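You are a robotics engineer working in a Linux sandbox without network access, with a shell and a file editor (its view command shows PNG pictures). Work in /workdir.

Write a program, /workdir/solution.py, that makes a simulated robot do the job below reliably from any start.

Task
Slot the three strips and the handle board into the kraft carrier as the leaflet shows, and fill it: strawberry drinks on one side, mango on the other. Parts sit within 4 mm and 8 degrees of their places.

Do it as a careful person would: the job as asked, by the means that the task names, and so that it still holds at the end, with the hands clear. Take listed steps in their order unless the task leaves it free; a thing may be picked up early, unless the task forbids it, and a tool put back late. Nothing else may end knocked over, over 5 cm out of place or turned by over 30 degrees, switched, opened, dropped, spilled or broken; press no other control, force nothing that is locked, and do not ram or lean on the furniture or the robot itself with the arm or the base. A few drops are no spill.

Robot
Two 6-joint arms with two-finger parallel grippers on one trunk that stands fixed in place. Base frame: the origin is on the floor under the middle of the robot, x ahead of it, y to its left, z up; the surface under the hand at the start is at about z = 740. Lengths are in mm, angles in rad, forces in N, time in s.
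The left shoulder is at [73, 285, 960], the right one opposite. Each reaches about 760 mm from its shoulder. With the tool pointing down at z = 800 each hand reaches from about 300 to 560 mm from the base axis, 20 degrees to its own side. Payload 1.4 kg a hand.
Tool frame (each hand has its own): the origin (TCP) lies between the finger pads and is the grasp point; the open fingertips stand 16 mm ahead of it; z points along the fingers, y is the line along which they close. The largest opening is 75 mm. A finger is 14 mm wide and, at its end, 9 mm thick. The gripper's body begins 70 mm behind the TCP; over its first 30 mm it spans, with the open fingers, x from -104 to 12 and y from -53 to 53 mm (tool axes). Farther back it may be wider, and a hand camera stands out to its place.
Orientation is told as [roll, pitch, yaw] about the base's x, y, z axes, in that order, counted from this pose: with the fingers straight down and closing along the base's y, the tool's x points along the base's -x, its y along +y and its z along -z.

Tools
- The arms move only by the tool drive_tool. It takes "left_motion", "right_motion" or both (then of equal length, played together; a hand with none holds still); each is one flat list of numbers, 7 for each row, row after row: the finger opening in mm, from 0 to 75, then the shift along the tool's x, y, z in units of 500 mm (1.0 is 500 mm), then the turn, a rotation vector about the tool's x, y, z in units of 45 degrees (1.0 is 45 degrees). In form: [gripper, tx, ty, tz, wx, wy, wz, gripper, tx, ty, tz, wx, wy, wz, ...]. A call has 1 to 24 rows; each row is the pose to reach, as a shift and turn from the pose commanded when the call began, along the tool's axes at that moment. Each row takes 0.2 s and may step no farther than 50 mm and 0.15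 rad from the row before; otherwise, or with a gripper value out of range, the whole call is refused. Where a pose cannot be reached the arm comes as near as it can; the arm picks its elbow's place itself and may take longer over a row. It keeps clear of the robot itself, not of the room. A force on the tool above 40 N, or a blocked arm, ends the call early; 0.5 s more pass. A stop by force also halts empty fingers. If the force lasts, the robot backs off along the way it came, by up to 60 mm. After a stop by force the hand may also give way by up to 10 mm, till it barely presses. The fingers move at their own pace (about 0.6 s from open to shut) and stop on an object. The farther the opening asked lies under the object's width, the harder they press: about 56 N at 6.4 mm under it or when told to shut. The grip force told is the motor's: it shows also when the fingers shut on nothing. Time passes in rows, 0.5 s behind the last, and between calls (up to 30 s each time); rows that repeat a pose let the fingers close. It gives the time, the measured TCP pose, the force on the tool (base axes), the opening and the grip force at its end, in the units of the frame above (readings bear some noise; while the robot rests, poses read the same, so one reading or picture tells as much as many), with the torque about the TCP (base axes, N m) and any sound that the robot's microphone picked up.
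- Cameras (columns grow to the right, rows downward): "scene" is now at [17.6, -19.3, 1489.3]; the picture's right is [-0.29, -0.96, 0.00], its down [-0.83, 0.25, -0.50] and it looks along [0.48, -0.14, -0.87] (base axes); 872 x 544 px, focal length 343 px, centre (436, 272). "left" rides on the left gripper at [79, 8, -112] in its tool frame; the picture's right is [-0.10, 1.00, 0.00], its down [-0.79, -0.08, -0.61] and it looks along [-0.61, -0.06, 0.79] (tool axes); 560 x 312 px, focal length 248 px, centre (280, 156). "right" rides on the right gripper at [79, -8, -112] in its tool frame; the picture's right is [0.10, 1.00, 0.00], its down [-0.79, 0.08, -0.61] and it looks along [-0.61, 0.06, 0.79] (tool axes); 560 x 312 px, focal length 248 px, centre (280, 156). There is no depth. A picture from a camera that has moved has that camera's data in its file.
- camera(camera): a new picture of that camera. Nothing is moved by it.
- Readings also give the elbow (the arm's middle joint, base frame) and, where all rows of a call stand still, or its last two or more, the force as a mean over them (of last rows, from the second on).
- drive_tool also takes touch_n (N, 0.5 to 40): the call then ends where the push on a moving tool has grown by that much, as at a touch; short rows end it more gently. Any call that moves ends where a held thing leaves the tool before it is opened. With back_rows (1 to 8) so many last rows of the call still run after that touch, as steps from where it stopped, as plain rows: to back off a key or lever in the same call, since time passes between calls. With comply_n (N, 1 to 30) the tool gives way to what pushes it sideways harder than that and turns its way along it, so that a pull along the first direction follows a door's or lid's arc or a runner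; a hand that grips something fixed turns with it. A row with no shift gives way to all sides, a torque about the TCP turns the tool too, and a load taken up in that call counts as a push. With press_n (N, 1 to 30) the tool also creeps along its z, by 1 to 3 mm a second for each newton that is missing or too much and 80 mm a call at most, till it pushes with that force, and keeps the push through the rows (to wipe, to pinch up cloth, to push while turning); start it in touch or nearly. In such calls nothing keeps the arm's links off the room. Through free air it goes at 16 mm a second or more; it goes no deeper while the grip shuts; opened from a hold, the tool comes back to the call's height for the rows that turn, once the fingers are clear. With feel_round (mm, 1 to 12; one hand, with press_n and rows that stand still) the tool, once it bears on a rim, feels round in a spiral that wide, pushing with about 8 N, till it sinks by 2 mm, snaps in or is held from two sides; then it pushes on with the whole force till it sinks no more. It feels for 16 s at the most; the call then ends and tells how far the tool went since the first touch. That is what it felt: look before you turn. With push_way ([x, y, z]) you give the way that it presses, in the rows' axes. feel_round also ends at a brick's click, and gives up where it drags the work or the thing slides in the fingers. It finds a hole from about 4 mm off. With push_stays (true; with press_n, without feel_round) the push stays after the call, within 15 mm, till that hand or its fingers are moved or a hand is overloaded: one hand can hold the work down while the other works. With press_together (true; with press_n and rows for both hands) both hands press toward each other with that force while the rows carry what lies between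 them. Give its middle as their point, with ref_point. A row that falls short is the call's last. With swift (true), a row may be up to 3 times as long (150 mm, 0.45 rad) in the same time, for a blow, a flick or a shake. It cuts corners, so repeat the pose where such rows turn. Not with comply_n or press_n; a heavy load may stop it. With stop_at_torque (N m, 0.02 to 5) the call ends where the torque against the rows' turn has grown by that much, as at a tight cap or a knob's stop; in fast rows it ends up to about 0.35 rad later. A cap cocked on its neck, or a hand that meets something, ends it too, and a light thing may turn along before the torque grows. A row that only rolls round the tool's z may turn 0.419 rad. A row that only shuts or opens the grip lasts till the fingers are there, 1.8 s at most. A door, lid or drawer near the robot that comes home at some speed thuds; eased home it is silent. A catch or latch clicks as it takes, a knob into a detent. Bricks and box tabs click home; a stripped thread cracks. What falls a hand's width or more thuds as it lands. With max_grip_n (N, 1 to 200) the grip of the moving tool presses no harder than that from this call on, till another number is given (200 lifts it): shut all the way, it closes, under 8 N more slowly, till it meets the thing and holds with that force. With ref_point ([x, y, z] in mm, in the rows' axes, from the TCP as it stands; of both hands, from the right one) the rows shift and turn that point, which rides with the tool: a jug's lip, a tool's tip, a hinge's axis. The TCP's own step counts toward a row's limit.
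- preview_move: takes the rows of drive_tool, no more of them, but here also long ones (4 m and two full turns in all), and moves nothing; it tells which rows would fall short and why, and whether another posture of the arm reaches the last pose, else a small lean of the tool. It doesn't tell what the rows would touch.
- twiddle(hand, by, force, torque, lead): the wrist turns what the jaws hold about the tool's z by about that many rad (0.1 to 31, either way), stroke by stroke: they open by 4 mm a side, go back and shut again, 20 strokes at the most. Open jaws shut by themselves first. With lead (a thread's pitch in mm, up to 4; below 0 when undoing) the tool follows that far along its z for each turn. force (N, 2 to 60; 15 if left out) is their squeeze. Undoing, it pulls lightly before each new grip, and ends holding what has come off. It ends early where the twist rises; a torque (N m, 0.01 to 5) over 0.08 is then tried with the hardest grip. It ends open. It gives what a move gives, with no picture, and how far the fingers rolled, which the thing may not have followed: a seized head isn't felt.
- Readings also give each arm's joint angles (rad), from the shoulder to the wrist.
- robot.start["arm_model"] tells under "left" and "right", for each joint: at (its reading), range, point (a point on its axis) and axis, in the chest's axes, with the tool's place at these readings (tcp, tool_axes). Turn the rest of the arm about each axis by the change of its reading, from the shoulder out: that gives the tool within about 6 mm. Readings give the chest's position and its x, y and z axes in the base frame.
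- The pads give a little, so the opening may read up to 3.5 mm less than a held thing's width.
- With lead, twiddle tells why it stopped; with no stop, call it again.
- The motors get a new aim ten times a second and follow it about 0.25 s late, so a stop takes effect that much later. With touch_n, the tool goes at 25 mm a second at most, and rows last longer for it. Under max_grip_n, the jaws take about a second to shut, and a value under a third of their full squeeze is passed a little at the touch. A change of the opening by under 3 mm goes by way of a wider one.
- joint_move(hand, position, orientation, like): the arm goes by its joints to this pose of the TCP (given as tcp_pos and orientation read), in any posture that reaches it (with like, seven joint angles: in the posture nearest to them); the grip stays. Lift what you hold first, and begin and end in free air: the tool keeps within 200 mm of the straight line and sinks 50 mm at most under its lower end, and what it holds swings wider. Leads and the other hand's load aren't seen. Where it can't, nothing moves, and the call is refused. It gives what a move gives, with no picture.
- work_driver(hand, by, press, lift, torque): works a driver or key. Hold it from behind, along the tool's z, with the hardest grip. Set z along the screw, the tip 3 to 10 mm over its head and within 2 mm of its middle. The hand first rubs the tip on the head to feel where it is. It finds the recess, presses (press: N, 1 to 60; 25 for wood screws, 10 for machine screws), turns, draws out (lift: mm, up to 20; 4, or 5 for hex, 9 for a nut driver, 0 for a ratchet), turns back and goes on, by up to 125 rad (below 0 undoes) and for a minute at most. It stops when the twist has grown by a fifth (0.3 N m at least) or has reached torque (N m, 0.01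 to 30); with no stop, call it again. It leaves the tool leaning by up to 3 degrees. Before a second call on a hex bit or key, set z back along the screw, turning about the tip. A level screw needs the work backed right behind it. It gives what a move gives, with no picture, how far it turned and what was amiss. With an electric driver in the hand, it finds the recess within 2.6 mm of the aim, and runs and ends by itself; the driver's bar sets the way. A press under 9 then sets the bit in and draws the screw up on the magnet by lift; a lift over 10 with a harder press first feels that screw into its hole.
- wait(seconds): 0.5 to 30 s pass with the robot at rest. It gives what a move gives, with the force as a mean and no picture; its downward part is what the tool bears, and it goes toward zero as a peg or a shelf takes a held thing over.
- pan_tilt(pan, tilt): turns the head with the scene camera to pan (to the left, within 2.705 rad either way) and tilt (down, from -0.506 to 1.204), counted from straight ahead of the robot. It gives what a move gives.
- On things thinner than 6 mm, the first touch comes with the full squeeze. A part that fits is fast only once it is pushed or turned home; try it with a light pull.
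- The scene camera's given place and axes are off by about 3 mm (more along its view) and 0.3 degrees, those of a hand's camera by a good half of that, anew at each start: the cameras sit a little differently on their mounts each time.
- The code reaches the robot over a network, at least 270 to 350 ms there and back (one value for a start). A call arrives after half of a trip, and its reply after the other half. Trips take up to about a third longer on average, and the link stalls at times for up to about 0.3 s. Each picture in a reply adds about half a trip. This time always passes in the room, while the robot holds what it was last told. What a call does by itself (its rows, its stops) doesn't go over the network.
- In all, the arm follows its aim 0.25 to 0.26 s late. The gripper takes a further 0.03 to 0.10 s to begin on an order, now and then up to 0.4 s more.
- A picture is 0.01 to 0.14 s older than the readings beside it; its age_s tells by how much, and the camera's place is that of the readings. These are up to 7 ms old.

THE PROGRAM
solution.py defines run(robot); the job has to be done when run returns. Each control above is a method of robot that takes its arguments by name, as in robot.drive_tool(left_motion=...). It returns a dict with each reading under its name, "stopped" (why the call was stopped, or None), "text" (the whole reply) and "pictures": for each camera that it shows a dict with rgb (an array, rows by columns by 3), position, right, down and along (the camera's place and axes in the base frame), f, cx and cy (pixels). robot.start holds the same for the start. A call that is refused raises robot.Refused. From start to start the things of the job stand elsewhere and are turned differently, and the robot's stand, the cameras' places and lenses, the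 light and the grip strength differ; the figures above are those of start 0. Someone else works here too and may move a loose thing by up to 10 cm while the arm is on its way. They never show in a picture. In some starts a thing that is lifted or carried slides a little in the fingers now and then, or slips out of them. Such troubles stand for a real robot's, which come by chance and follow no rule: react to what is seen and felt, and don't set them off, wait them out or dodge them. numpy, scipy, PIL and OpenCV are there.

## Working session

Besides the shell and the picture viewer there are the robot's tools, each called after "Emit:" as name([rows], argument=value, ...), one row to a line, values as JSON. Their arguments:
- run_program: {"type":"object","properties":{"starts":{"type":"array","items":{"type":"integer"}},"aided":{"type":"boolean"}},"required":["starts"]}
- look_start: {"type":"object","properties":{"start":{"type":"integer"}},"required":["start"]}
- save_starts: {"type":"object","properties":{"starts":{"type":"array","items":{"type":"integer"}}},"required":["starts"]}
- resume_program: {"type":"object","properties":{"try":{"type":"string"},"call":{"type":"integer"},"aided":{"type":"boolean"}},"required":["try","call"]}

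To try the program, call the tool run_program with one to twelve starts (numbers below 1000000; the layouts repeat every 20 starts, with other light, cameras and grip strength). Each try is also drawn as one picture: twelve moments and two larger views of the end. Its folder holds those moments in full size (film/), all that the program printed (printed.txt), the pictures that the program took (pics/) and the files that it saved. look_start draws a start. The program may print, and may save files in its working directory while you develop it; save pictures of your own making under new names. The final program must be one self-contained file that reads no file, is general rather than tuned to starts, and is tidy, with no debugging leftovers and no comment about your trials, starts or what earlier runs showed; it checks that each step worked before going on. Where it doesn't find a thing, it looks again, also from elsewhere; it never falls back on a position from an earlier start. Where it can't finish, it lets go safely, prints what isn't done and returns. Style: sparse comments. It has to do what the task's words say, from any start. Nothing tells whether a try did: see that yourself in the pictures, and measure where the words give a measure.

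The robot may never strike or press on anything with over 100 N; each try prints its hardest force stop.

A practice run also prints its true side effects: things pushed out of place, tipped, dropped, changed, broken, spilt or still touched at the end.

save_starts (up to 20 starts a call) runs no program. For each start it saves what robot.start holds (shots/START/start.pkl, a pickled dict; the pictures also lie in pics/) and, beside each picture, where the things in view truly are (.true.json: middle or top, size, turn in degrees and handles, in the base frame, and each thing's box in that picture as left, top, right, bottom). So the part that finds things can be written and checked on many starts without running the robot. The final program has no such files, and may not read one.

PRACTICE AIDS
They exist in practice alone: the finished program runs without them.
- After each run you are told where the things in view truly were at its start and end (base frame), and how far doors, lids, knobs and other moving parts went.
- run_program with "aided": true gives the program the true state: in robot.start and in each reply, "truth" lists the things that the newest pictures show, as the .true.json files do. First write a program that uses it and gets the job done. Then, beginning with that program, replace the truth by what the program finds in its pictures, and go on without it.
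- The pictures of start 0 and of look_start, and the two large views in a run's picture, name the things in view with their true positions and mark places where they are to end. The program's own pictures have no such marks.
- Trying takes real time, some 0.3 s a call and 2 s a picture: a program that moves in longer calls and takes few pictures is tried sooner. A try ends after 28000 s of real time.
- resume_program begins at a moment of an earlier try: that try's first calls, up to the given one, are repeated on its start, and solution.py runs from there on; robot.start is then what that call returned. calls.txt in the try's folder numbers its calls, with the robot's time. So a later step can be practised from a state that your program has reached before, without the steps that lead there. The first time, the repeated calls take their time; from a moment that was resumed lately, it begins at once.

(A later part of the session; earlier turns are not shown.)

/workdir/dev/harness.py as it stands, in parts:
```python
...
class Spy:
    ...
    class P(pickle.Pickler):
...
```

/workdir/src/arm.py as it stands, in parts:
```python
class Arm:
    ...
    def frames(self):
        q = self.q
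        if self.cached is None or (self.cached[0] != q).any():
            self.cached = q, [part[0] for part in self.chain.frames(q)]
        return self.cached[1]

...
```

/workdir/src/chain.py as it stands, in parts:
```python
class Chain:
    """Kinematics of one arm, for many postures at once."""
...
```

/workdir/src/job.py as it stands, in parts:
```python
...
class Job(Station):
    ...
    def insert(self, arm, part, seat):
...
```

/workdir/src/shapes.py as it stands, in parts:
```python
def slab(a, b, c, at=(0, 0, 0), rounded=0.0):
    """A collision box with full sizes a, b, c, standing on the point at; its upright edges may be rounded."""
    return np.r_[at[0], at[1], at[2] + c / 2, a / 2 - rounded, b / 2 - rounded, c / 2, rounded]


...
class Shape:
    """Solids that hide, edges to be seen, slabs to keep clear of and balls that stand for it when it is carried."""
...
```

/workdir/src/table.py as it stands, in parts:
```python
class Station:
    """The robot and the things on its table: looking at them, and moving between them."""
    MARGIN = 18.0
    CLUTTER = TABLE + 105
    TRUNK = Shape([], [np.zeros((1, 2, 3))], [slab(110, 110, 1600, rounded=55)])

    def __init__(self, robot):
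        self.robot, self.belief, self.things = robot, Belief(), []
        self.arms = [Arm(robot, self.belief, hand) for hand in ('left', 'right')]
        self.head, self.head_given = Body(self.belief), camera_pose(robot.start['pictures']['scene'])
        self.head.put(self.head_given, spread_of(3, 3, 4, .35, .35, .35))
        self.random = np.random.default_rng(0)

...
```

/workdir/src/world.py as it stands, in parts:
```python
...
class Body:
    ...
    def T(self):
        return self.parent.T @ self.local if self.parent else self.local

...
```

```bash
cd /workdir; ls runs runs/012_start1; tail -c 9000 runs/012_start1/trace.txt
```

```text
runs:
002_start19
003_start19
004_start1
005_start1
006_start1
007_start1
008_start1
009_start0
009_start1
009_start2
009_start3
009_start4
009_start5
009_start6
009_start7
009_start8
009_start9
010_start1
011_start1
012_start1

runs/012_start1:
calls.txt
film
film.png
pics
printed.txt
solution.py
steps.pkl
trace.txt
 travel left [235. 410. 985.] yaw 23 tilt 6 miss 2.0
 travel right [ 235. -410.  985.] yaw -23 tilt 6 miss 0.9
 look 0 scene call 3
     carrier ok 0.78/114 0.79/114 [-0.52 1.68 -7.97 | -0.1 0.1 0.1]
     rack ok 0.63/102 0.64/102 [-0.33 0.17 -0.56 | 0.1 -0.1 -0.1]
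     stand ok 0.59/94 0.60/94 [0.04 1.24 1.00 | -0.2 0.0 -0.0]
     s0 ok 0.79/69 0.79/70 [-0.20 0.22 0.07 | -0.0 -0.1 0.0]
     s1 ok 0.76/72 0.76/72 [-1.01 0.22 0.43 | -0.1 -0.1 0.0]
     s2 ok 0.77/70 0.77/70 [-1.66 0.62 -0.13 | 0.0 -0.2 -0.0]
     s3 ok 0.76/70 0.76/71 [-1.76 0.35 0.11 | 0.0 -0.1 -0.0]
     m0 ok 0.80/69 0.80/69 [-2.43 0.32 0.01 | 0.0 -0.1 -0.0]
     m1 ok 0.79/72 0.79/72 [-2.13 0.09 0.16 | -0.0 -0.1 -0.0]
     m2 ok 0.79/70 0.79/70 [-2.40 0.15 0.11 | -0.0 -0.1 -0.0]
     m3 ok 0.77/69 0.79/69 [-2.68 1.36 0.13 | -0.1 -0.0 -0.0]
 travel left [ 243. -200.  930.] yaw -72 tilt 42 miss 2.5
 travel left [292.  14. 930.] yaw -90 tilt 10 miss 1.3
 travel left [300.   0. 950.] yaw -11 tilt 40 miss 1.2
240 left hand would fall short: row 18, 19, 20, 21, 22, 23 (row 18: the arm would meet the robot's body; short by 6.0 mm and 0.0 rad; no clear posture reaches the last pose from here; it does with the tool turned by [0.0, 0.524, 0.0] rad about the base axes)
270 left hand would fall short: row 18, 19, 20, 21, 22, 23 (row 18: the arm would meet the robot's body; short by 5.0 mm and 0.0 rad; no clear posture reaches the last pose from here; it does with the tool turned by [0.0, 0.524, 0.0] rad about the base axes)
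300 left hand would fall short: row 18, 19, 20, 21, 22, 23 (row 18: the arm would meet the robot's body; short by 5.0 mm and 0.0 rad; no clear posture reaches the last pose from here; it does with the tool turned by [0.0, 0.262, 0.0] rad about the base axes)
315 left hand would fall short: row 19, 20, 21, 22, 23 (row 19: the arm would meet the robot's body; short by 9.0 mm and 0.0 rad; no clear posture reaches the last pose from here; it does with the tool turned by [-0.14, 0.192, -0.122] rad about the base axes)
330 every row is in reach
y 0 left hand would fall short: row 21, 22, 23 (row 21: the arm would meet the robot's body; short by 12.0 mm and 0.0 rad; no clear posture reaches the last pose from here; it does with the tool turned by [-0.192, 0.0, -0.175] rad about the base axes)
y 100 every row is in reach
y 200 left hand would fall short: row 22, 23 (row 22: the arm would meet the robot's body; short by 11.0 mm and 0.0 rad; no clear posture reaches the last pose from here)
z 810 left hand would fall short: row 21 (row 21: the arm would meet the robot's body; short by 5.0 mm and 0.0 rad; no clear posture reaches the last pose from here)
z 850 left hand would fall short: row 21 (row 21: the arm would meet the robot's body; short by 4.0 mm and 0.0 rad; no clear posture reaches the last pose from here)
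```

```bash
cd /workdir; cat > tmp/st.py <<'E'
import pickle,numpy as np,sys
sys.path.insert(0,'dev')
from plot import *
np.set_printoptions(suppress=True,precision=1,linewidth=220)
o=pickle.load(open('runs/012_start1/steps.pkl','rb'))
for j,rec in o:
    d=np.array([r[0] for r in rec]); a=np.array([r[1] for r in rec])*1e3; b=np.array([r[2] for r in rec])*1e3
    print('joint',j); print(' d   ',d); print(' lead',d-a[:,j]); print(' leadJ',d-b[:,j]); print(' others range',a.max(0)-a.min(0), b.max(0)-b.min(0))
E
python tmp/st.py
```

```text
joint 1
 d    [  4   8  12  16  20  24  28  32  36  40  36  32  28  24  20  16  12   8   4   0  -4  -8 -12 -16 -20 -24 -28 -32 -36 -40 -36 -32 -28 -24 -20 -16 -12  -8  -4   0]
 lead [ 13.6  12.6  16.1  14.9  14.9  17.9  14.9  17.   14.4  14.9  10.7   9.8   4.4   1.5  -3.6  -7.4 -11.9 -16.2 -20.3 -19.4 -23.4 -23.4 -22.9 -22.3 -19.8 -20.3 -21.2 -22.3 -17.5 -21.2 -15.2 -12.   -7.9  -3.4   0.8   5.6
   8.9  11.   13.   17.5]
 leadJ [ 13.7  11.7  15.7  14.7  15.7  17.7  16.7  16.7  15.7  16.7  12.7   8.7   4.7   1.7  -3.3  -7.3 -11.3 -14.3 -18.3 -18.3 -22.3 -23.3 -21.3 -20.3 -19.3 -20.3 -20.3 -22.3 -18.3 -20.3 -14.3 -10.3  -6.3  -2.3   1.7   5.7
   9.7  11.7  13.7  17.7]
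 others range [ 4.6 46.9 12.6 18.3  4.1  2.4] [ 3. 45.  7. 18.  3.  2.]
joint 2
 d    [  4   8  12  16  20  24  28  32  36  40  36  32  28  24  20  16  12   8   4   0  -4  -8 -12 -16 -20 -24 -28 -32 -36 -40 -36 -32 -28 -24 -20 -16 -12  -8  -4   0]
 lead [ -0.    3.3   6.9   1.3   2.    4.1   1.2   2.1   3.4  -0.5  -5.9  -7.4 -11.7  -0.3  -5.4  -5.9  -7.3 -10.8  -6.7  -7.8 -10.8  -2.9  -2.6  -2.4  -3.6  -9.2  -9.4  -7.1   0.9   1.    3.4   7.    0.5   4.6   6.6  11.8
   4.5   7.7   4.5   4.7]
 leadJ [ -2.5   1.5   5.5  -0.5   3.5   0.5  -1.5   2.5   3.5  -1.5  -5.5  -7.5 -11.5  -3.5  -5.5  -7.5  -8.5 -10.5  -9.5  -9.5 -10.5  -3.5  -2.5  -1.5  -5.5  -7.5  -8.5  -6.5  -2.5  -0.5   3.5   5.5   0.5   4.5   8.5  10.5
   4.5   6.5   5.5   4.5]
 others range [ 4.7 10.7 82.8 11.2  4.7  3.7] [ 3. 11. 81.  9.  1.  2.]
joint 3
 d    [  4   8  12  16  20  24  28  32  36  40  36  32  28  24  20  16  12   8   4   0  -4  -8 -12 -16 -20 -24 -28 -32 -36 -40 -36 -32 -28 -24 -20 -16 -12  -8  -4   0]
 lead [ 9.5  6.2  9.5 13.4  7.1 10.7 15.6 10.2 11.9 14.  10.6  6.3  5.8  1.5 -2.6 13.2  6.1  2.   0.5 11.4  5.   4.1  1.2 -2.9 11.6  4.4  0.4 -1.7 -0.5 -1.6  5.3 12.5  2.9  6.7  6.4 10.5 10.2 13.9 19.1 12. ]
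 leadJ [11.2  6.2 12.2 14.2  6.2 11.2 15.2  9.2 13.2 17.2 11.2  7.2  5.2  1.2 -2.8 10.2  6.2  2.2 -1.8 12.2  8.2  4.2  2.2 -1.8 11.2  7.2  1.2 -0.8 -1.8 -1.8  5.2  9.2  5.2  9.2  8.2 12.2 12.2 16.2 18.2 14.2]
 others range [ 5.   3.4 15.8 70.4  4.8  2.6] [ 5.  0. 11. 66.  1.  4.]
joint 1
 d    [  4   8  12  16  20  24  28  32  36  40  36  32  28  24  20  16  12   8   4   0  -4  -8 -12 -16 -20 -24 -28 -32 -36 -40 -36 -32 -28 -24 -20 -16 -12  -8  -4   0]
 lead [ -8.1  -3.   -0.2   3.4   8.4  11.    9.6  14.5   8.4  10.4   3.5   2.6  -1.3  -5.7  -9.4 -12.2 -12.1 -16.   -9.4 -12.  -12.5 -14.9  -6.   -9.5 -13.8 -10.2 -14.8 -11.5 -15.4 -12.6  -8.4  -4.4  -0.6   3.4   7.7  11.5
  12.7  15.9  13.4  11.3]
 leadJ [ -7.3  -3.3   0.7   4.7   8.7  12.7   9.7  13.7   9.7  11.7   5.7   3.7  -0.3  -4.3  -8.3 -12.3 -11.3 -17.3  -8.3 -12.3 -11.3 -13.3  -5.3  -9.3 -13.3 -10.3 -14.3 -10.3 -14.3 -11.3  -7.3  -3.3   0.7   4.7   8.7  12.7
  13.7  17.7  14.7  11.7]
 others range [ 5.3 60.2 14.1 10.2  6.3  7.8] [ 4. 59. 14.  8.  4.  5.]
joint 2
 d    [  4   8  12  16  20  24  28  32  36  40  36  32  28  24  20  16  12   8   4   0  -4  -8 -12 -16 -20 -24 -28 -32 -36 -40 -36 -32 -28 -24 -20 -16 -12  -8  -4   0]
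 lead [ -3.    0.2  -3.3  -0.5   3.3  -2.2   1.7   3.1   7.    4.   -0.7  -3.2  -5.4  -7.2  -5.1  -3.4  -8.1  -9.5 -13.  -12.2 -10.7 -11.8 -12.1 -12.3  -9.2 -11.4 -11.  -10.2 -13.8 -15.2 -10.3  -6.5  -1.7  -6.   -3.7   1.3
   4.9  -2.9  -2.1   1. ]
 leadJ [ -4.1  -0.1  -3.1   0.9   0.9  -3.1   0.9   2.9   4.9   1.9  -2.1  -6.1  -8.1  -7.1  -6.1  -4.1  -8.1 -12.1 -15.1 -13.1 -14.1 -13.1 -13.1 -15.1 -11.1 -13.1 -12.1 -12.1 -14.1 -13.1 -11.1  -7.1  -3.1  -6.1  -4.1  -0.1
   3.9  -4.1  -3.1  -1.1]
 others range [ 5.1  9.2 63.   9.7  2.9  3.3] [ 5.  7. 65.  9.  4.  2.]
joint 3
 d    [  4   8  12  16  20  24  28  32  36  40  36  32  28  24  20  16  12   8   4   0  -4  -8 -12 -16 -20 -24 -28 -32 -36 -40 -36 -32 -28 -24 -20 -16 -12  -8  -4   0]
 lead [ 8.   4.3  8.   9.   9.3  9.5 15.1 15.8 16.9 19.4 11.3 10.1  6.7  2.4 10.8  7.2  3.2  9.1  4.9  1.3  5.2  1.9  6.7  1.5  7.6  1.8 -2.6  4.3  0.8  2.5  5.   8.8  2.9  6.5 10.6  8.8 12.8 12.6 16.7 16.3]
 leadJ [ 8.9  5.9  9.9  9.9 10.9 10.9 14.9 15.9 17.9 19.9 12.9  9.9  5.9  1.9 10.9  6.9  2.9 10.9  6.9  2.9  5.9  1.9  6.9  0.9  6.9  2.9 -1.1  3.9 -0.1  2.9  6.9 10.9  2.9  8.9 12.9  7.9 13.9 11.9 15.9 18.9]
 others range [ 4.2  2.7  5.5 67.2  3.2  3.6] [ 3.  2.  4. 66.  0.  2.]
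```

```bash
cd /workdir; cat dev/p2.py; cat dev/p1.py; cat dev/j1.py; cat dev/load.py
```

```text
exec(open('dev/p1.py').read().split("if __name__")[0])
np.set_printoptions(precision=0)
for s in map(int,sys.argv[1:]) if sys.argv[1:] else range(20):
    j=layout(s); t0=time.time()
    for c,x in zip(j.strips,SLOTS_X): c.put(pose((x,0,FLOOR),turn(Z*np.pi/2)),ON_TABLE,j.carrier)
    j.board.put(pose(Z*FLOOR),ON_TABLE,j.carrier)
    pk={f:[j.cap_grips(b.T,50,42,[b])[0] for b in B] for f,B in j.bottles.items()}
    pl={y:[j.cap_grips(j.carrier.T@pose((x,y*CELLS_Y,FLOOR)),80,34,[])[0] for x in CELLS_X] for y in (-1,1)}
    out=[]
    for side in (-1,1):
        for f,y in zip(FLAVOURS,(side,-side)):
            V=(np.array(pk[f])[:,None]+np.array(pl[y])); W=V.max(2); r,c=linear_sum_assignment(-W)
            out.append(' '.join('%s%+3.0f:%3.0f'%('LR'[V[a,b].argmax()//len(TILTS)],np.degrees(TILTS[V[a,b].argmax()%len(TILTS)]),W[a,b]) for a,b in zip(r,c)))
    print('%2d'%s,j.carrier.T[:2,3],'%.0f'%np.degrees(yaw_of(j.carrier.T)),' | '.join(out[:2]),' || ',' | '.join(out[2:]),'%.1f'%(time.time()-t0))
    if sys.argv[1:]:
        for f in FLAVOURS:
            for b,p in zip(j.bottles[f],pk[f]): print(f[0],b.T[:2,3],p)
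        for y in pl: print(y); print(np.array(pl[y]))
exec(open('dev/load.py').read())
class R: pass
def layout(s):
    r=R(); r.start=pickle.load(open(f'shots/{s}/start.pkl','rb')); j=Job(r)
    txt=open('tmp/all.txt').read().split('===== ')[s+1].split('\n')[1:]; n={}
    for l in txt:
        if '[' not in l: continue
        nm=l[:l.index('[')].strip(); c=eval(l[l.index('['):l.index(']')+1]); yaw=np.radians(float(l.split()[-2])); k=n[nm]=n.get(nm,-1)+1
        if nm=='kraft drinks carrier': j.carrier.put(flat(*c[:2],yaw),ON_TABLE)
        if nm=='cross strip':
            j.strips[k].put(flat(*c[:2],yaw,744),ON_TABLE)
            if k==1: j.rack.put(flat(*c[:2],yaw),ON_TABLE)
        if nm=='handle board': j.board.put(flat(*c[:2],yaw,744),ON_TABLE); j.stand.put(flat(*c[:2],yaw),ON_TABLE); j.leaflets[0].put(flat(c[0]+38,c[1]-130,yaw),ON_TABLE); j.leaflets[1].put(flat(c[0]+35,c[1]-680,yaw),ON_TABLE)
        if nm=='leaflet': j.leaflets[0].put(flat(c[0]-96.5,c[1],yaw),ON_TABLE); j.leaflets[1].put(flat(c[0]-105,c[1]-580,-np.pi/2),ON_TABLE)
        if nm.endswith('drink'): j.bottles[nm.split()[0]][k].put(flat(*c[:2],0),ON_TABLE)
    for a in j.arms: a.read=a.solve(a.rest)[0][0]
    return j
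def desc(a,T): return '%s y%.0f t%.0f r%.2f'%(a.hand[0],np.degrees(np.arctan2(-T[0,1],T[1,1])),-np.degrees(np.arcsin(T[2,0])),a.solve(T)[1][0])
if __name__=='__main__':
  for s in range(20):
    j=layout(s); out=[]; t0=time.time()
    for c,seats in [(j.strips[k],[pose((x,0,FLOOR),turn(Z*a)) for a in (np.pi/2,-np.pi/2)]) for k,x in enumerate(SLOTS_X)]+[(j.board,[pose(Z*FLOOR,turn(Z*a)) for a in (0,np.pi)])]:
        try:
            a,G,seat=j.plan_card(c,seats); out.append(desc(a,c.T@G)+'>'+desc(a,j.carrier.T@seat@G)[2:]+(' a%.0f'%G[0,3] if c is j.board else '')); c.put(seat,ON_TABLE,j.carrier)
        except Trouble as e: out.append('NONE')
    print(s,' | '.join(out),'%.1f'%(time.time()-t0))
import pickle,sys,glob,numpy as np
np.set_printoptions(suppress=True,precision=1,linewidth=220,formatter={'float':lambda x:'%5.1f'%x})
J=pickle.load(open(glob.glob('/workdir/runs/%03d_start*/joints.pkl'%int(sys.argv[1]))[0],'rb'))
for e in J:
    if int(sys.argv[2])<=e['call']<=int(sys.argv[3]):
        print(e['call'],e['hand'][0],len(e['sent']),'want',np.clip((e['path'][-1]-e['q0'])*1e3,-99,99)[:5],'lead0',((e['aim0']-e['read0'])*1e3)[:5],'moved',np.clip((e['read1']-e['read0'])*1e3,-99,99)[:5],'lead1',((e['sent'][-1]-e['read1'])*1e3)[:5])
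import os
for f in 'head geom chain vis shapes world arm find table job'.split():
    if os.path.exists(f'/workdir/src/{f}.py'): exec(compile(open(f'/workdir/src/{f}.py').read(),f,'exec'))
exec(open('/workdir/dev/tools.py').read())
```

```bash
cd /workdir; python - <<'E'
import re
s=open('src/table.py').read()
s=s.replace("TRUNK = Shape([], [np.zeros((1, 2, 3))], [slab(110, 110, 1600, rounded=55)])","TRUNK = Shape([], [np.zeros((1, 2, 3))], [slab(110, 110, 1600, rounded=55), slab(238, 900, 858, (37, 0, 0), 20)])")
open('src/table.py','w').write(s)
E
python dev/p2.py; python dev/p1.py
```

```text
 0 [392. -45.] -90 R+42: 16 R+14: 17 R+42: 16 R+14: 18 | R+14: 18 R+21: 18 R +7: 16 R +7: 15  ||  R +7: 15 R+14: 18 R +7: 16 R+14: 18 | R+14: 17 R+42: 16 R+14: 18 L+42: 16 3.9
 1 [290.  20.] -91 L+14: 18 R -7: 14 R -7: 15 R+14: 18 | L+14: 18 R+14: 18 R +0: 16 R +0: 16  ||  L+14: 18 R+14: 18 R +0: 16 R +0: 16 | L+14: 18 R+14: 18 R -7: 15 R -7: 14 4.0
 2 [423.  74.] -87 L+21: 18 R+42: 16 R+14: 18 L+42: 16 | L+21: 12 L +7: 16 R+21: 17 R+35: 16  ||  L+21: 14 R+21: 17 R+14:-90 L+28: 17 | L+42: 16 L+14: 18 R+14: 18 L+42: 16 3.6
 3 [306.  44.] -88 L+14: 18 R+21: 17 R -7: 15 L -7: 14 | L +7: 16 L+14: 18 R +0: 17 R+14: 18  ||  R+14: 18 L+14: 18 R +0: 17 L +0: 17 | L+14: 18 R -7: 14 R -7: 15 R+21: 17 4.7
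 4 [369. -96.] -136 R+14: 18 R -7: 16 R +0: 16 R+14: 17 | R+14: 18 R+14: 17 R +0: 16 R +0: 16  ||  R+14: 18 R+14: 17 R +0: 16 R +0: 16 | R+14: 18 L+42: 16 R+14: 17 R +0: 16 3.5
 5 [413. -79.] -87 L+21: 18 R+42: 16 R+42: 16 R+14: 18 | R+14: 18 R+14: 18 R +7: 17 R +7: 16  ||  R+14: 18 R+14: 18 R +7: 17 R +7: 16 | R+14: 18 R+42: 16 R+14: 17 R+42: 16 3.3
 6 [305.  50.] -90 R -7: 14 L+14: 18 R -7: 15 R+14: 18 | L+14: 18 L +0: 17 R+14: 18 R +0: 16  ||  R +0: 16 L +0: 17 R+14: 18 L+14: 18 | L+14: 18 R+14: 18 R -7: 14 R+28: 15 4.4
 7 [320. -19.] -91 L+14: 18 R+14: 18 L+28: 14 R+28: 14 | R+14: 18 R+14: 17 R +0: 17 R +0: 17  ||  L+14: 18 R+14: 18 R +0: 17 R +0: 17 | L+21: 18 R+28: 14 R+14: 18 R -7: 14 4.1
 8 [442.  13.] -104 L+21: 17 L+42: 16 R+14: 18 L+42: 16 | R+28: 16 R+14: 17 R+14: 15 R+14:-90  ||  L+14: 11 R+14: 15 R+14: 17 R+28: 16 | L+42: 16 L+35: 17 L+42: 16 R+14: 18 4.0
 9 [374.   8.] -90 L+14: 18 R+35: 16 L+35: 16 R+14: 18 | L+14: 18 R+14: 16 R +7: 16 R+28: 17  ||  L+14: 18 R+21: 18 R +7: 16 R+14: 16 | L+14: 18 L+35: 16 R+14: 18 R+35: 16 3.8
10 [314. -85.] -72 R+14: 17 R+28: 14 R+14: 18 R+28: 15 | R+14: 18 R+14: 18 R +0: 17 R +0: 17  ||  R +0: 17 R+14: 18 R +0: 17 R+14: 18 | R+14: 17 R+28: 14 R+28: 15 R+14: 18 4.1
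11 [402. -19.] -89 L+14: 18 L+35: 16 R+21: 18 R+42: 16 | R+21: 17 R+14: 18 R +7: 16 R+14: 15  ||  L+14: 15 R+14: 18 R +7: 16 R+21: 18 | R+42: 16 R+21: 17 R+21: 18 R+42: 16 3.8
12 [261. -89.] -90 R+14: 18 L+28: 14 R+14: 17 R+28: 15 | R+14: 18 R+35: 15 R +0: 17 R +0: 17  ||  R+14: 17 R +0: 17 R+14: 18 R +0: 17 | R+14: 18 R+35: 15 R+28: 15 R+28: 14 3.8
13 [318. -33.] -89 R+28: 15 R+14: 17 R+14: 18 R+28: 14 | R+14: 17 R +7: 17 R+14: 18 R +0: 17  ||  R+14: 17 R +7: 17 R +0: 17 R+14: 18 | R+14: 18 R+28: 15 R+14: 17 R+28: 14 3.7
14 [ 309. -100.] -90 R+14: 18 L+28: 15 R+28: 14 L+14: 18 | R+14: 18 R+14: 18 R +0: 17 R +0: 16  ||  R+14: 18 R +0: 16 R +0: 17 R+14: 18 | R+28: 15 R+14: 17 R+14: 18 R+28: 14 3.7
15 [291. -92.] 126 R+14: 18 R +0: 17 R +0: 17 R+14: 18 | R+14: 18 R+28: 15 R+14: 17 R+28: 14  ||  R+14: 18 R+28: 15 R+14: 17 R+28: 14 | R+14: 18 R+14: 18 R +0: 17 R +0: 17 3.9
16 [385.  74.] -89 R+14: 18 L+21: 18 L+42: 16 L+42: 16 | R+14: 17 R+14: 14 L+28: 16 L+21: 14  ||  R+14: 17 L+21: 14 R+14: 14 R+28: 16 | L+42: 16 L+42: 16 R+14: 18 L+21: 18 3.9
17 [414.  14.] 174 L+14: 18 L+35: 16 L+42: 16 R+28: 17 | R+42: 16 L+21: 17 R+14: 18 R+35: 16  ||  R+42: 16 R+14: 18 L+21: 17 R+35: 16 | R+28: 17 L+14: 18 L+35: 16 L+42: 16 4.0
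18 [300. -39.] -103 R -7: 16 R -7: 15 R+14: 18 R+14: 17 | R+14: 18 R +0: 16 R+14: 17 R +0: 16  ||  L+21: 18 R +0: 16 R +0: 16 R+14: 18 | R -7: 16 R+14: 17 R+14: 18 R -7: 15 4.2
19 [430. -55.] -92 R+42: 16 R+42: 16 R+14: 18 R+21: 17 | R+14: 15 R+21: 14 R+35: 16 R+21: 17  ||  R+14: 18 R+14: 15 R +7: 16 R+21: 18 | R+14: 18 R+42: 16 L+42: 16 R+21: 17 3.6
0 l y-90 t10 r0.76>y-0 t10 r0.45 | l y-90 t10 r0.65>y-0 t10 r0.33 | l y-90 t20 r0.58>y-0 t20 r0.31 | l y-90 t35 r0.28>y-90 t35 r0.59 a0 1.4
1 l y-90 t10 r0.63>y-1 t10 r0.80 | l y-90 t10 r0.80>y-1 t10 r0.72 | l y-90 t10 r0.83>y-1 t10 r0.63 | l y-90 t10 r0.55>y-91 t10 r0.69 a0 1.4
2 l y-90 t10 r0.77>y3 t10 r0.60 | l y-90 t10 r0.74>y3 t10 r0.53 | l y-90 t10 r0.62>y3 t10 r0.43 | l y-90 t15 r0.26>y-87 t15 r0.55 a0 1.4
3 l y-90 t10 r0.55>y2 t10 r0.82 | l y-90 t10 r0.72>y2 t10 r0.74 | l y-90 t10 r0.78>y2 t10 r0.65 | l y-90 t10 r0.61>y-88 t10 r0.71 a0 1.6
4 r y90 t10 r0.39>y134 t10 r0.38 | r y90 t10 r0.26>y134 t10 r0.37 | l y-90 t20 r0.66>y-46 t20 r0.37 | r y90 t30 r0.26>y44 t30 r0.88 a0 1.2
5 l y-90 t10 r0.69>y3 t10 r0.30 | r y90 t20 r0.26>y3 t20 r0.67 | r y90 t30 r0.24>y3 t30 r0.83 | l y-90 t40 r0.26>y-87 t40 r0.54 a0 1.2
6 l y-90 t10 r0.55>y-0 t10 r0.82 | l y-90 t10 r0.72>y-0 t10 r0.75 | l y-90 t10 r0.78>y-0 t10 r0.67 | l y-90 t10 r0.61>y-90 t10 r0.73 a0 1.2
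7 l y-90 t10 r0.76>y-1 t10 r0.67 | l y-90 t10 r0.87>y-1 t10 r0.58 | l y-90 t10 r0.78>y-1 t10 r0.47 | l y-90 t10 r0.48>y-91 t10 r0.56 a0 1.3
8 l y-90 t10 r0.81>y-14 t10 r0.39 | l y-90 t10 r0.70>y-14 t10 r0.32 | l y-90 t15 r0.60>y-14 t15 r0.33 | l y-90 t25 r0.27>y-104 t25 r0.41 a0 1.3
9 l y-90 t10 r0.82>y-0 t10 r0.61 | l y-90 t10 r0.82>y-0 t10 r0.52 | l y-90 t10 r0.72>y-0 t10 r0.42 | l y-90 t10 r0.39>y-90 t10 r0.50 a0 1.3
10 l y-90 t10 r0.87>y18 t10 r0.57 | l y-90 t10 r0.80>y18 t10 r0.43 | r y90 t10 r0.28>y18 t10 r0.82 | l y-90 t10 r0.37>y-72 t10 r0.38 a0 1.3
11 l y-90 t10 r0.81>y1 t10 r0.49 | l y-90 t10 r0.70>y1 t10 r0.38 | l y-90 t15 r0.60>y1 t15 r0.31 | l y-90 t25 r0.26>y-89 t25 r0.52 a0 1.4
12 l y-90 t10 r0.87>y-0 t10 r0.62 | l y-90 t10 r0.80>y-0 t10 r0.50 | l y-90 t10 r0.71>y-0 t10 r0.36 | l y-90 t10 r0.37>y-90 t10 r0.47 a0 1.2
13 l y-90 t10 r0.86>y1 t10 r0.65 | l y-90 t10 r0.77>y1 t10 r0.56 | l y-90 t10 r0.66>y1 t10 r0.43 | l y-90 t10 r0.30>y-89 t10 r0.53 a0 1.3
14 l y-90 t10 r0.87>y-0 t10 r0.51 | l y-90 t10 r0.80>y-0 t10 r0.37 | r y90 t10 r0.28>y0 t10 r0.88 | l y-90 t10 r0.37>y-90 t10 r0.34 a0 1.2
15 r y90 t10 r0.49>y36 t10 r0.84 | l y-90 t10 r0.80>y-144 t10 r0.46 | l y-90 t10 r0.71>y-144 t10 r0.60 | l y-90 t10 r0.37>y-54 t10 r0.40 a0 1.2
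16 l y-90 t10 r0.77>y1 t10 r0.69 | l y-90 t10 r0.74>y1 t10 r0.62 | l y-90 t10 r0.62>y1 t10 r0.54 | l y-90 t15 r0.26>y-89 t15 r0.64 a0 1.3
17 l y-90 t15 r0.72>y-96 t15 r0.33 | l y-90 t10 r0.78>y-96 t10 r0.44 | l y-90 t10 r0.74>y-96 t10 r0.56 | l y90 t10 r0.24>y-6 t10 r0.41 a0 1.0
18 l y-90 t10 r0.76>y-13 t10 r0.65 | l y-90 t10 r0.87>y-13 t10 r0.57 | l y-90 t10 r0.78>y-13 t10 r0.47 | l y-90 t10 r0.48>y-103 t10 r0.55 a0 1.4
19 l y-90 t10 r0.64>y-2 t10 r0.29 | l y-90 t20 r0.56>y-2 t20 r0.32 | l y-90 t30 r0.46>y-2 t30 r0.31 | NONE 1.4
```

View /workdir/runs/011_start1/film.png

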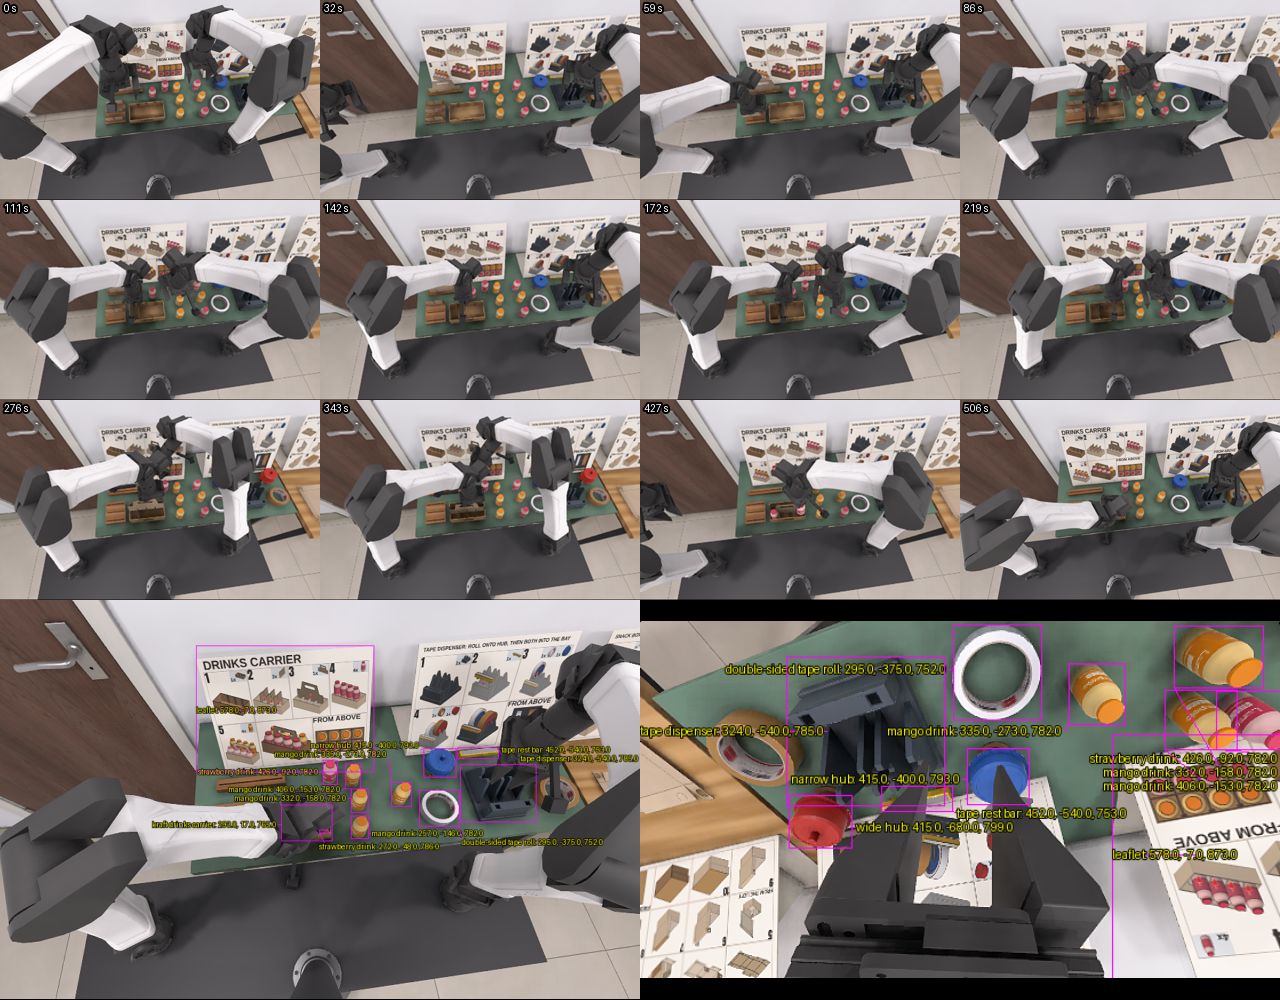

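```bash
cd /workdir; cat > tmp/bd.py <<'E'
exec(open('dev/load.py').read())
import glob
st=pickle.load(open('shots/1/start.pkl','rb'))
rows=[]
for f in glob.glob('runs/01[01]_*/joints.pkl'):
    for e in pickle.load(open(f,'rb')):
        if not e['free']: continue
        ch=Chain(st,e['hand']); T,P,A=ch.frames(e['read1']); 
        reach=np.linalg.norm((T[0,:3,3]-130*T[0,:3,2]-P[0,1])[:2]); reach2=np.linalg.norm((T[0,:3,3]-130*T[0,:3,2]-P[0,2])[:2])
        path=np.vstack([e['q0'],e['path']]); way=np.zeros(6); last=path[0]
        for q in path[1:]:
            m=np.abs(q-last)>.0009; way=np.where(m,np.sign(q-last),way); last=np.where(m,q,last)
        rows.append((e['hand']=='left',reach,reach2,*way,*(e['read1']-e['read0']),*(e['sent'][-1]-e['read1'])))
R=np.array(rows,float)
for h in (1,0):
  for j in range(6):
    k=(R[:,0]==h)&(R[:,3+j]!=0)&(np.abs(R[:,9+j])>.008)
    w=R[k,3+j]; y=R[k,15+j]*1e3; r=(R[k,1]-350)/100
    A=np.c_[w,w*r,np.ones(k.sum()),r]; c=np.linalg.lstsq(A,y,rcond=None)[0]
    print('L' if h else 'R',j,k.sum(),c.round(1),'res %.1f'%(y-A@c).std(), 'reach',R[k,1].min().round(),R[k,1].max().round())
E
python tmp/bd.py
```

```text
L 0 27 [ 4.2 -1.4 -0.1 -0.4] res 2.2 reach 174.0 492.0
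L 1 53 [13.6  3.4 -0.7 -2.5] res 4.2 reach 174.0 492.0
L 2 59 [ 6.8 -0.1 -0.6 -0.5] res 5.7 reach 174.0 492.0
L 3 69 [ 5.3 -0.3 -0.  -0.5] res 5.9 reach 174.0 492.0
L 4 17 [ 7.9  1.3 -0.2 -2.6] res 4.8 reach 176.0 487.0
L 5 27 [ 6.6  1.2 -0.1  0.4] res 4.4 reach 174.0 487.0
R 0 17 [ 2.8 -2.   1.4 -0. ] res 3.2 reach 168.0 397.0
R 1 18 [14.   4.2 -1.6 -0.1] res 3.9 reach 168.0 397.0
R 2 20 [ 8.2  0.  -1.6 -1.3] res 4.8 reach 168.0 397.0
R 3 23 [ 2.9 -1.8 -0.1  0.6] res 4.7 reach 168.0 397.0
R 4 14 [ 7.   1.6 -1.5 -1.3] res 3.1 reach 168.0 397.0
R 5 15 [10.1  3.   3.4  2.1] res 3.2 reach 168.0 397.0
```

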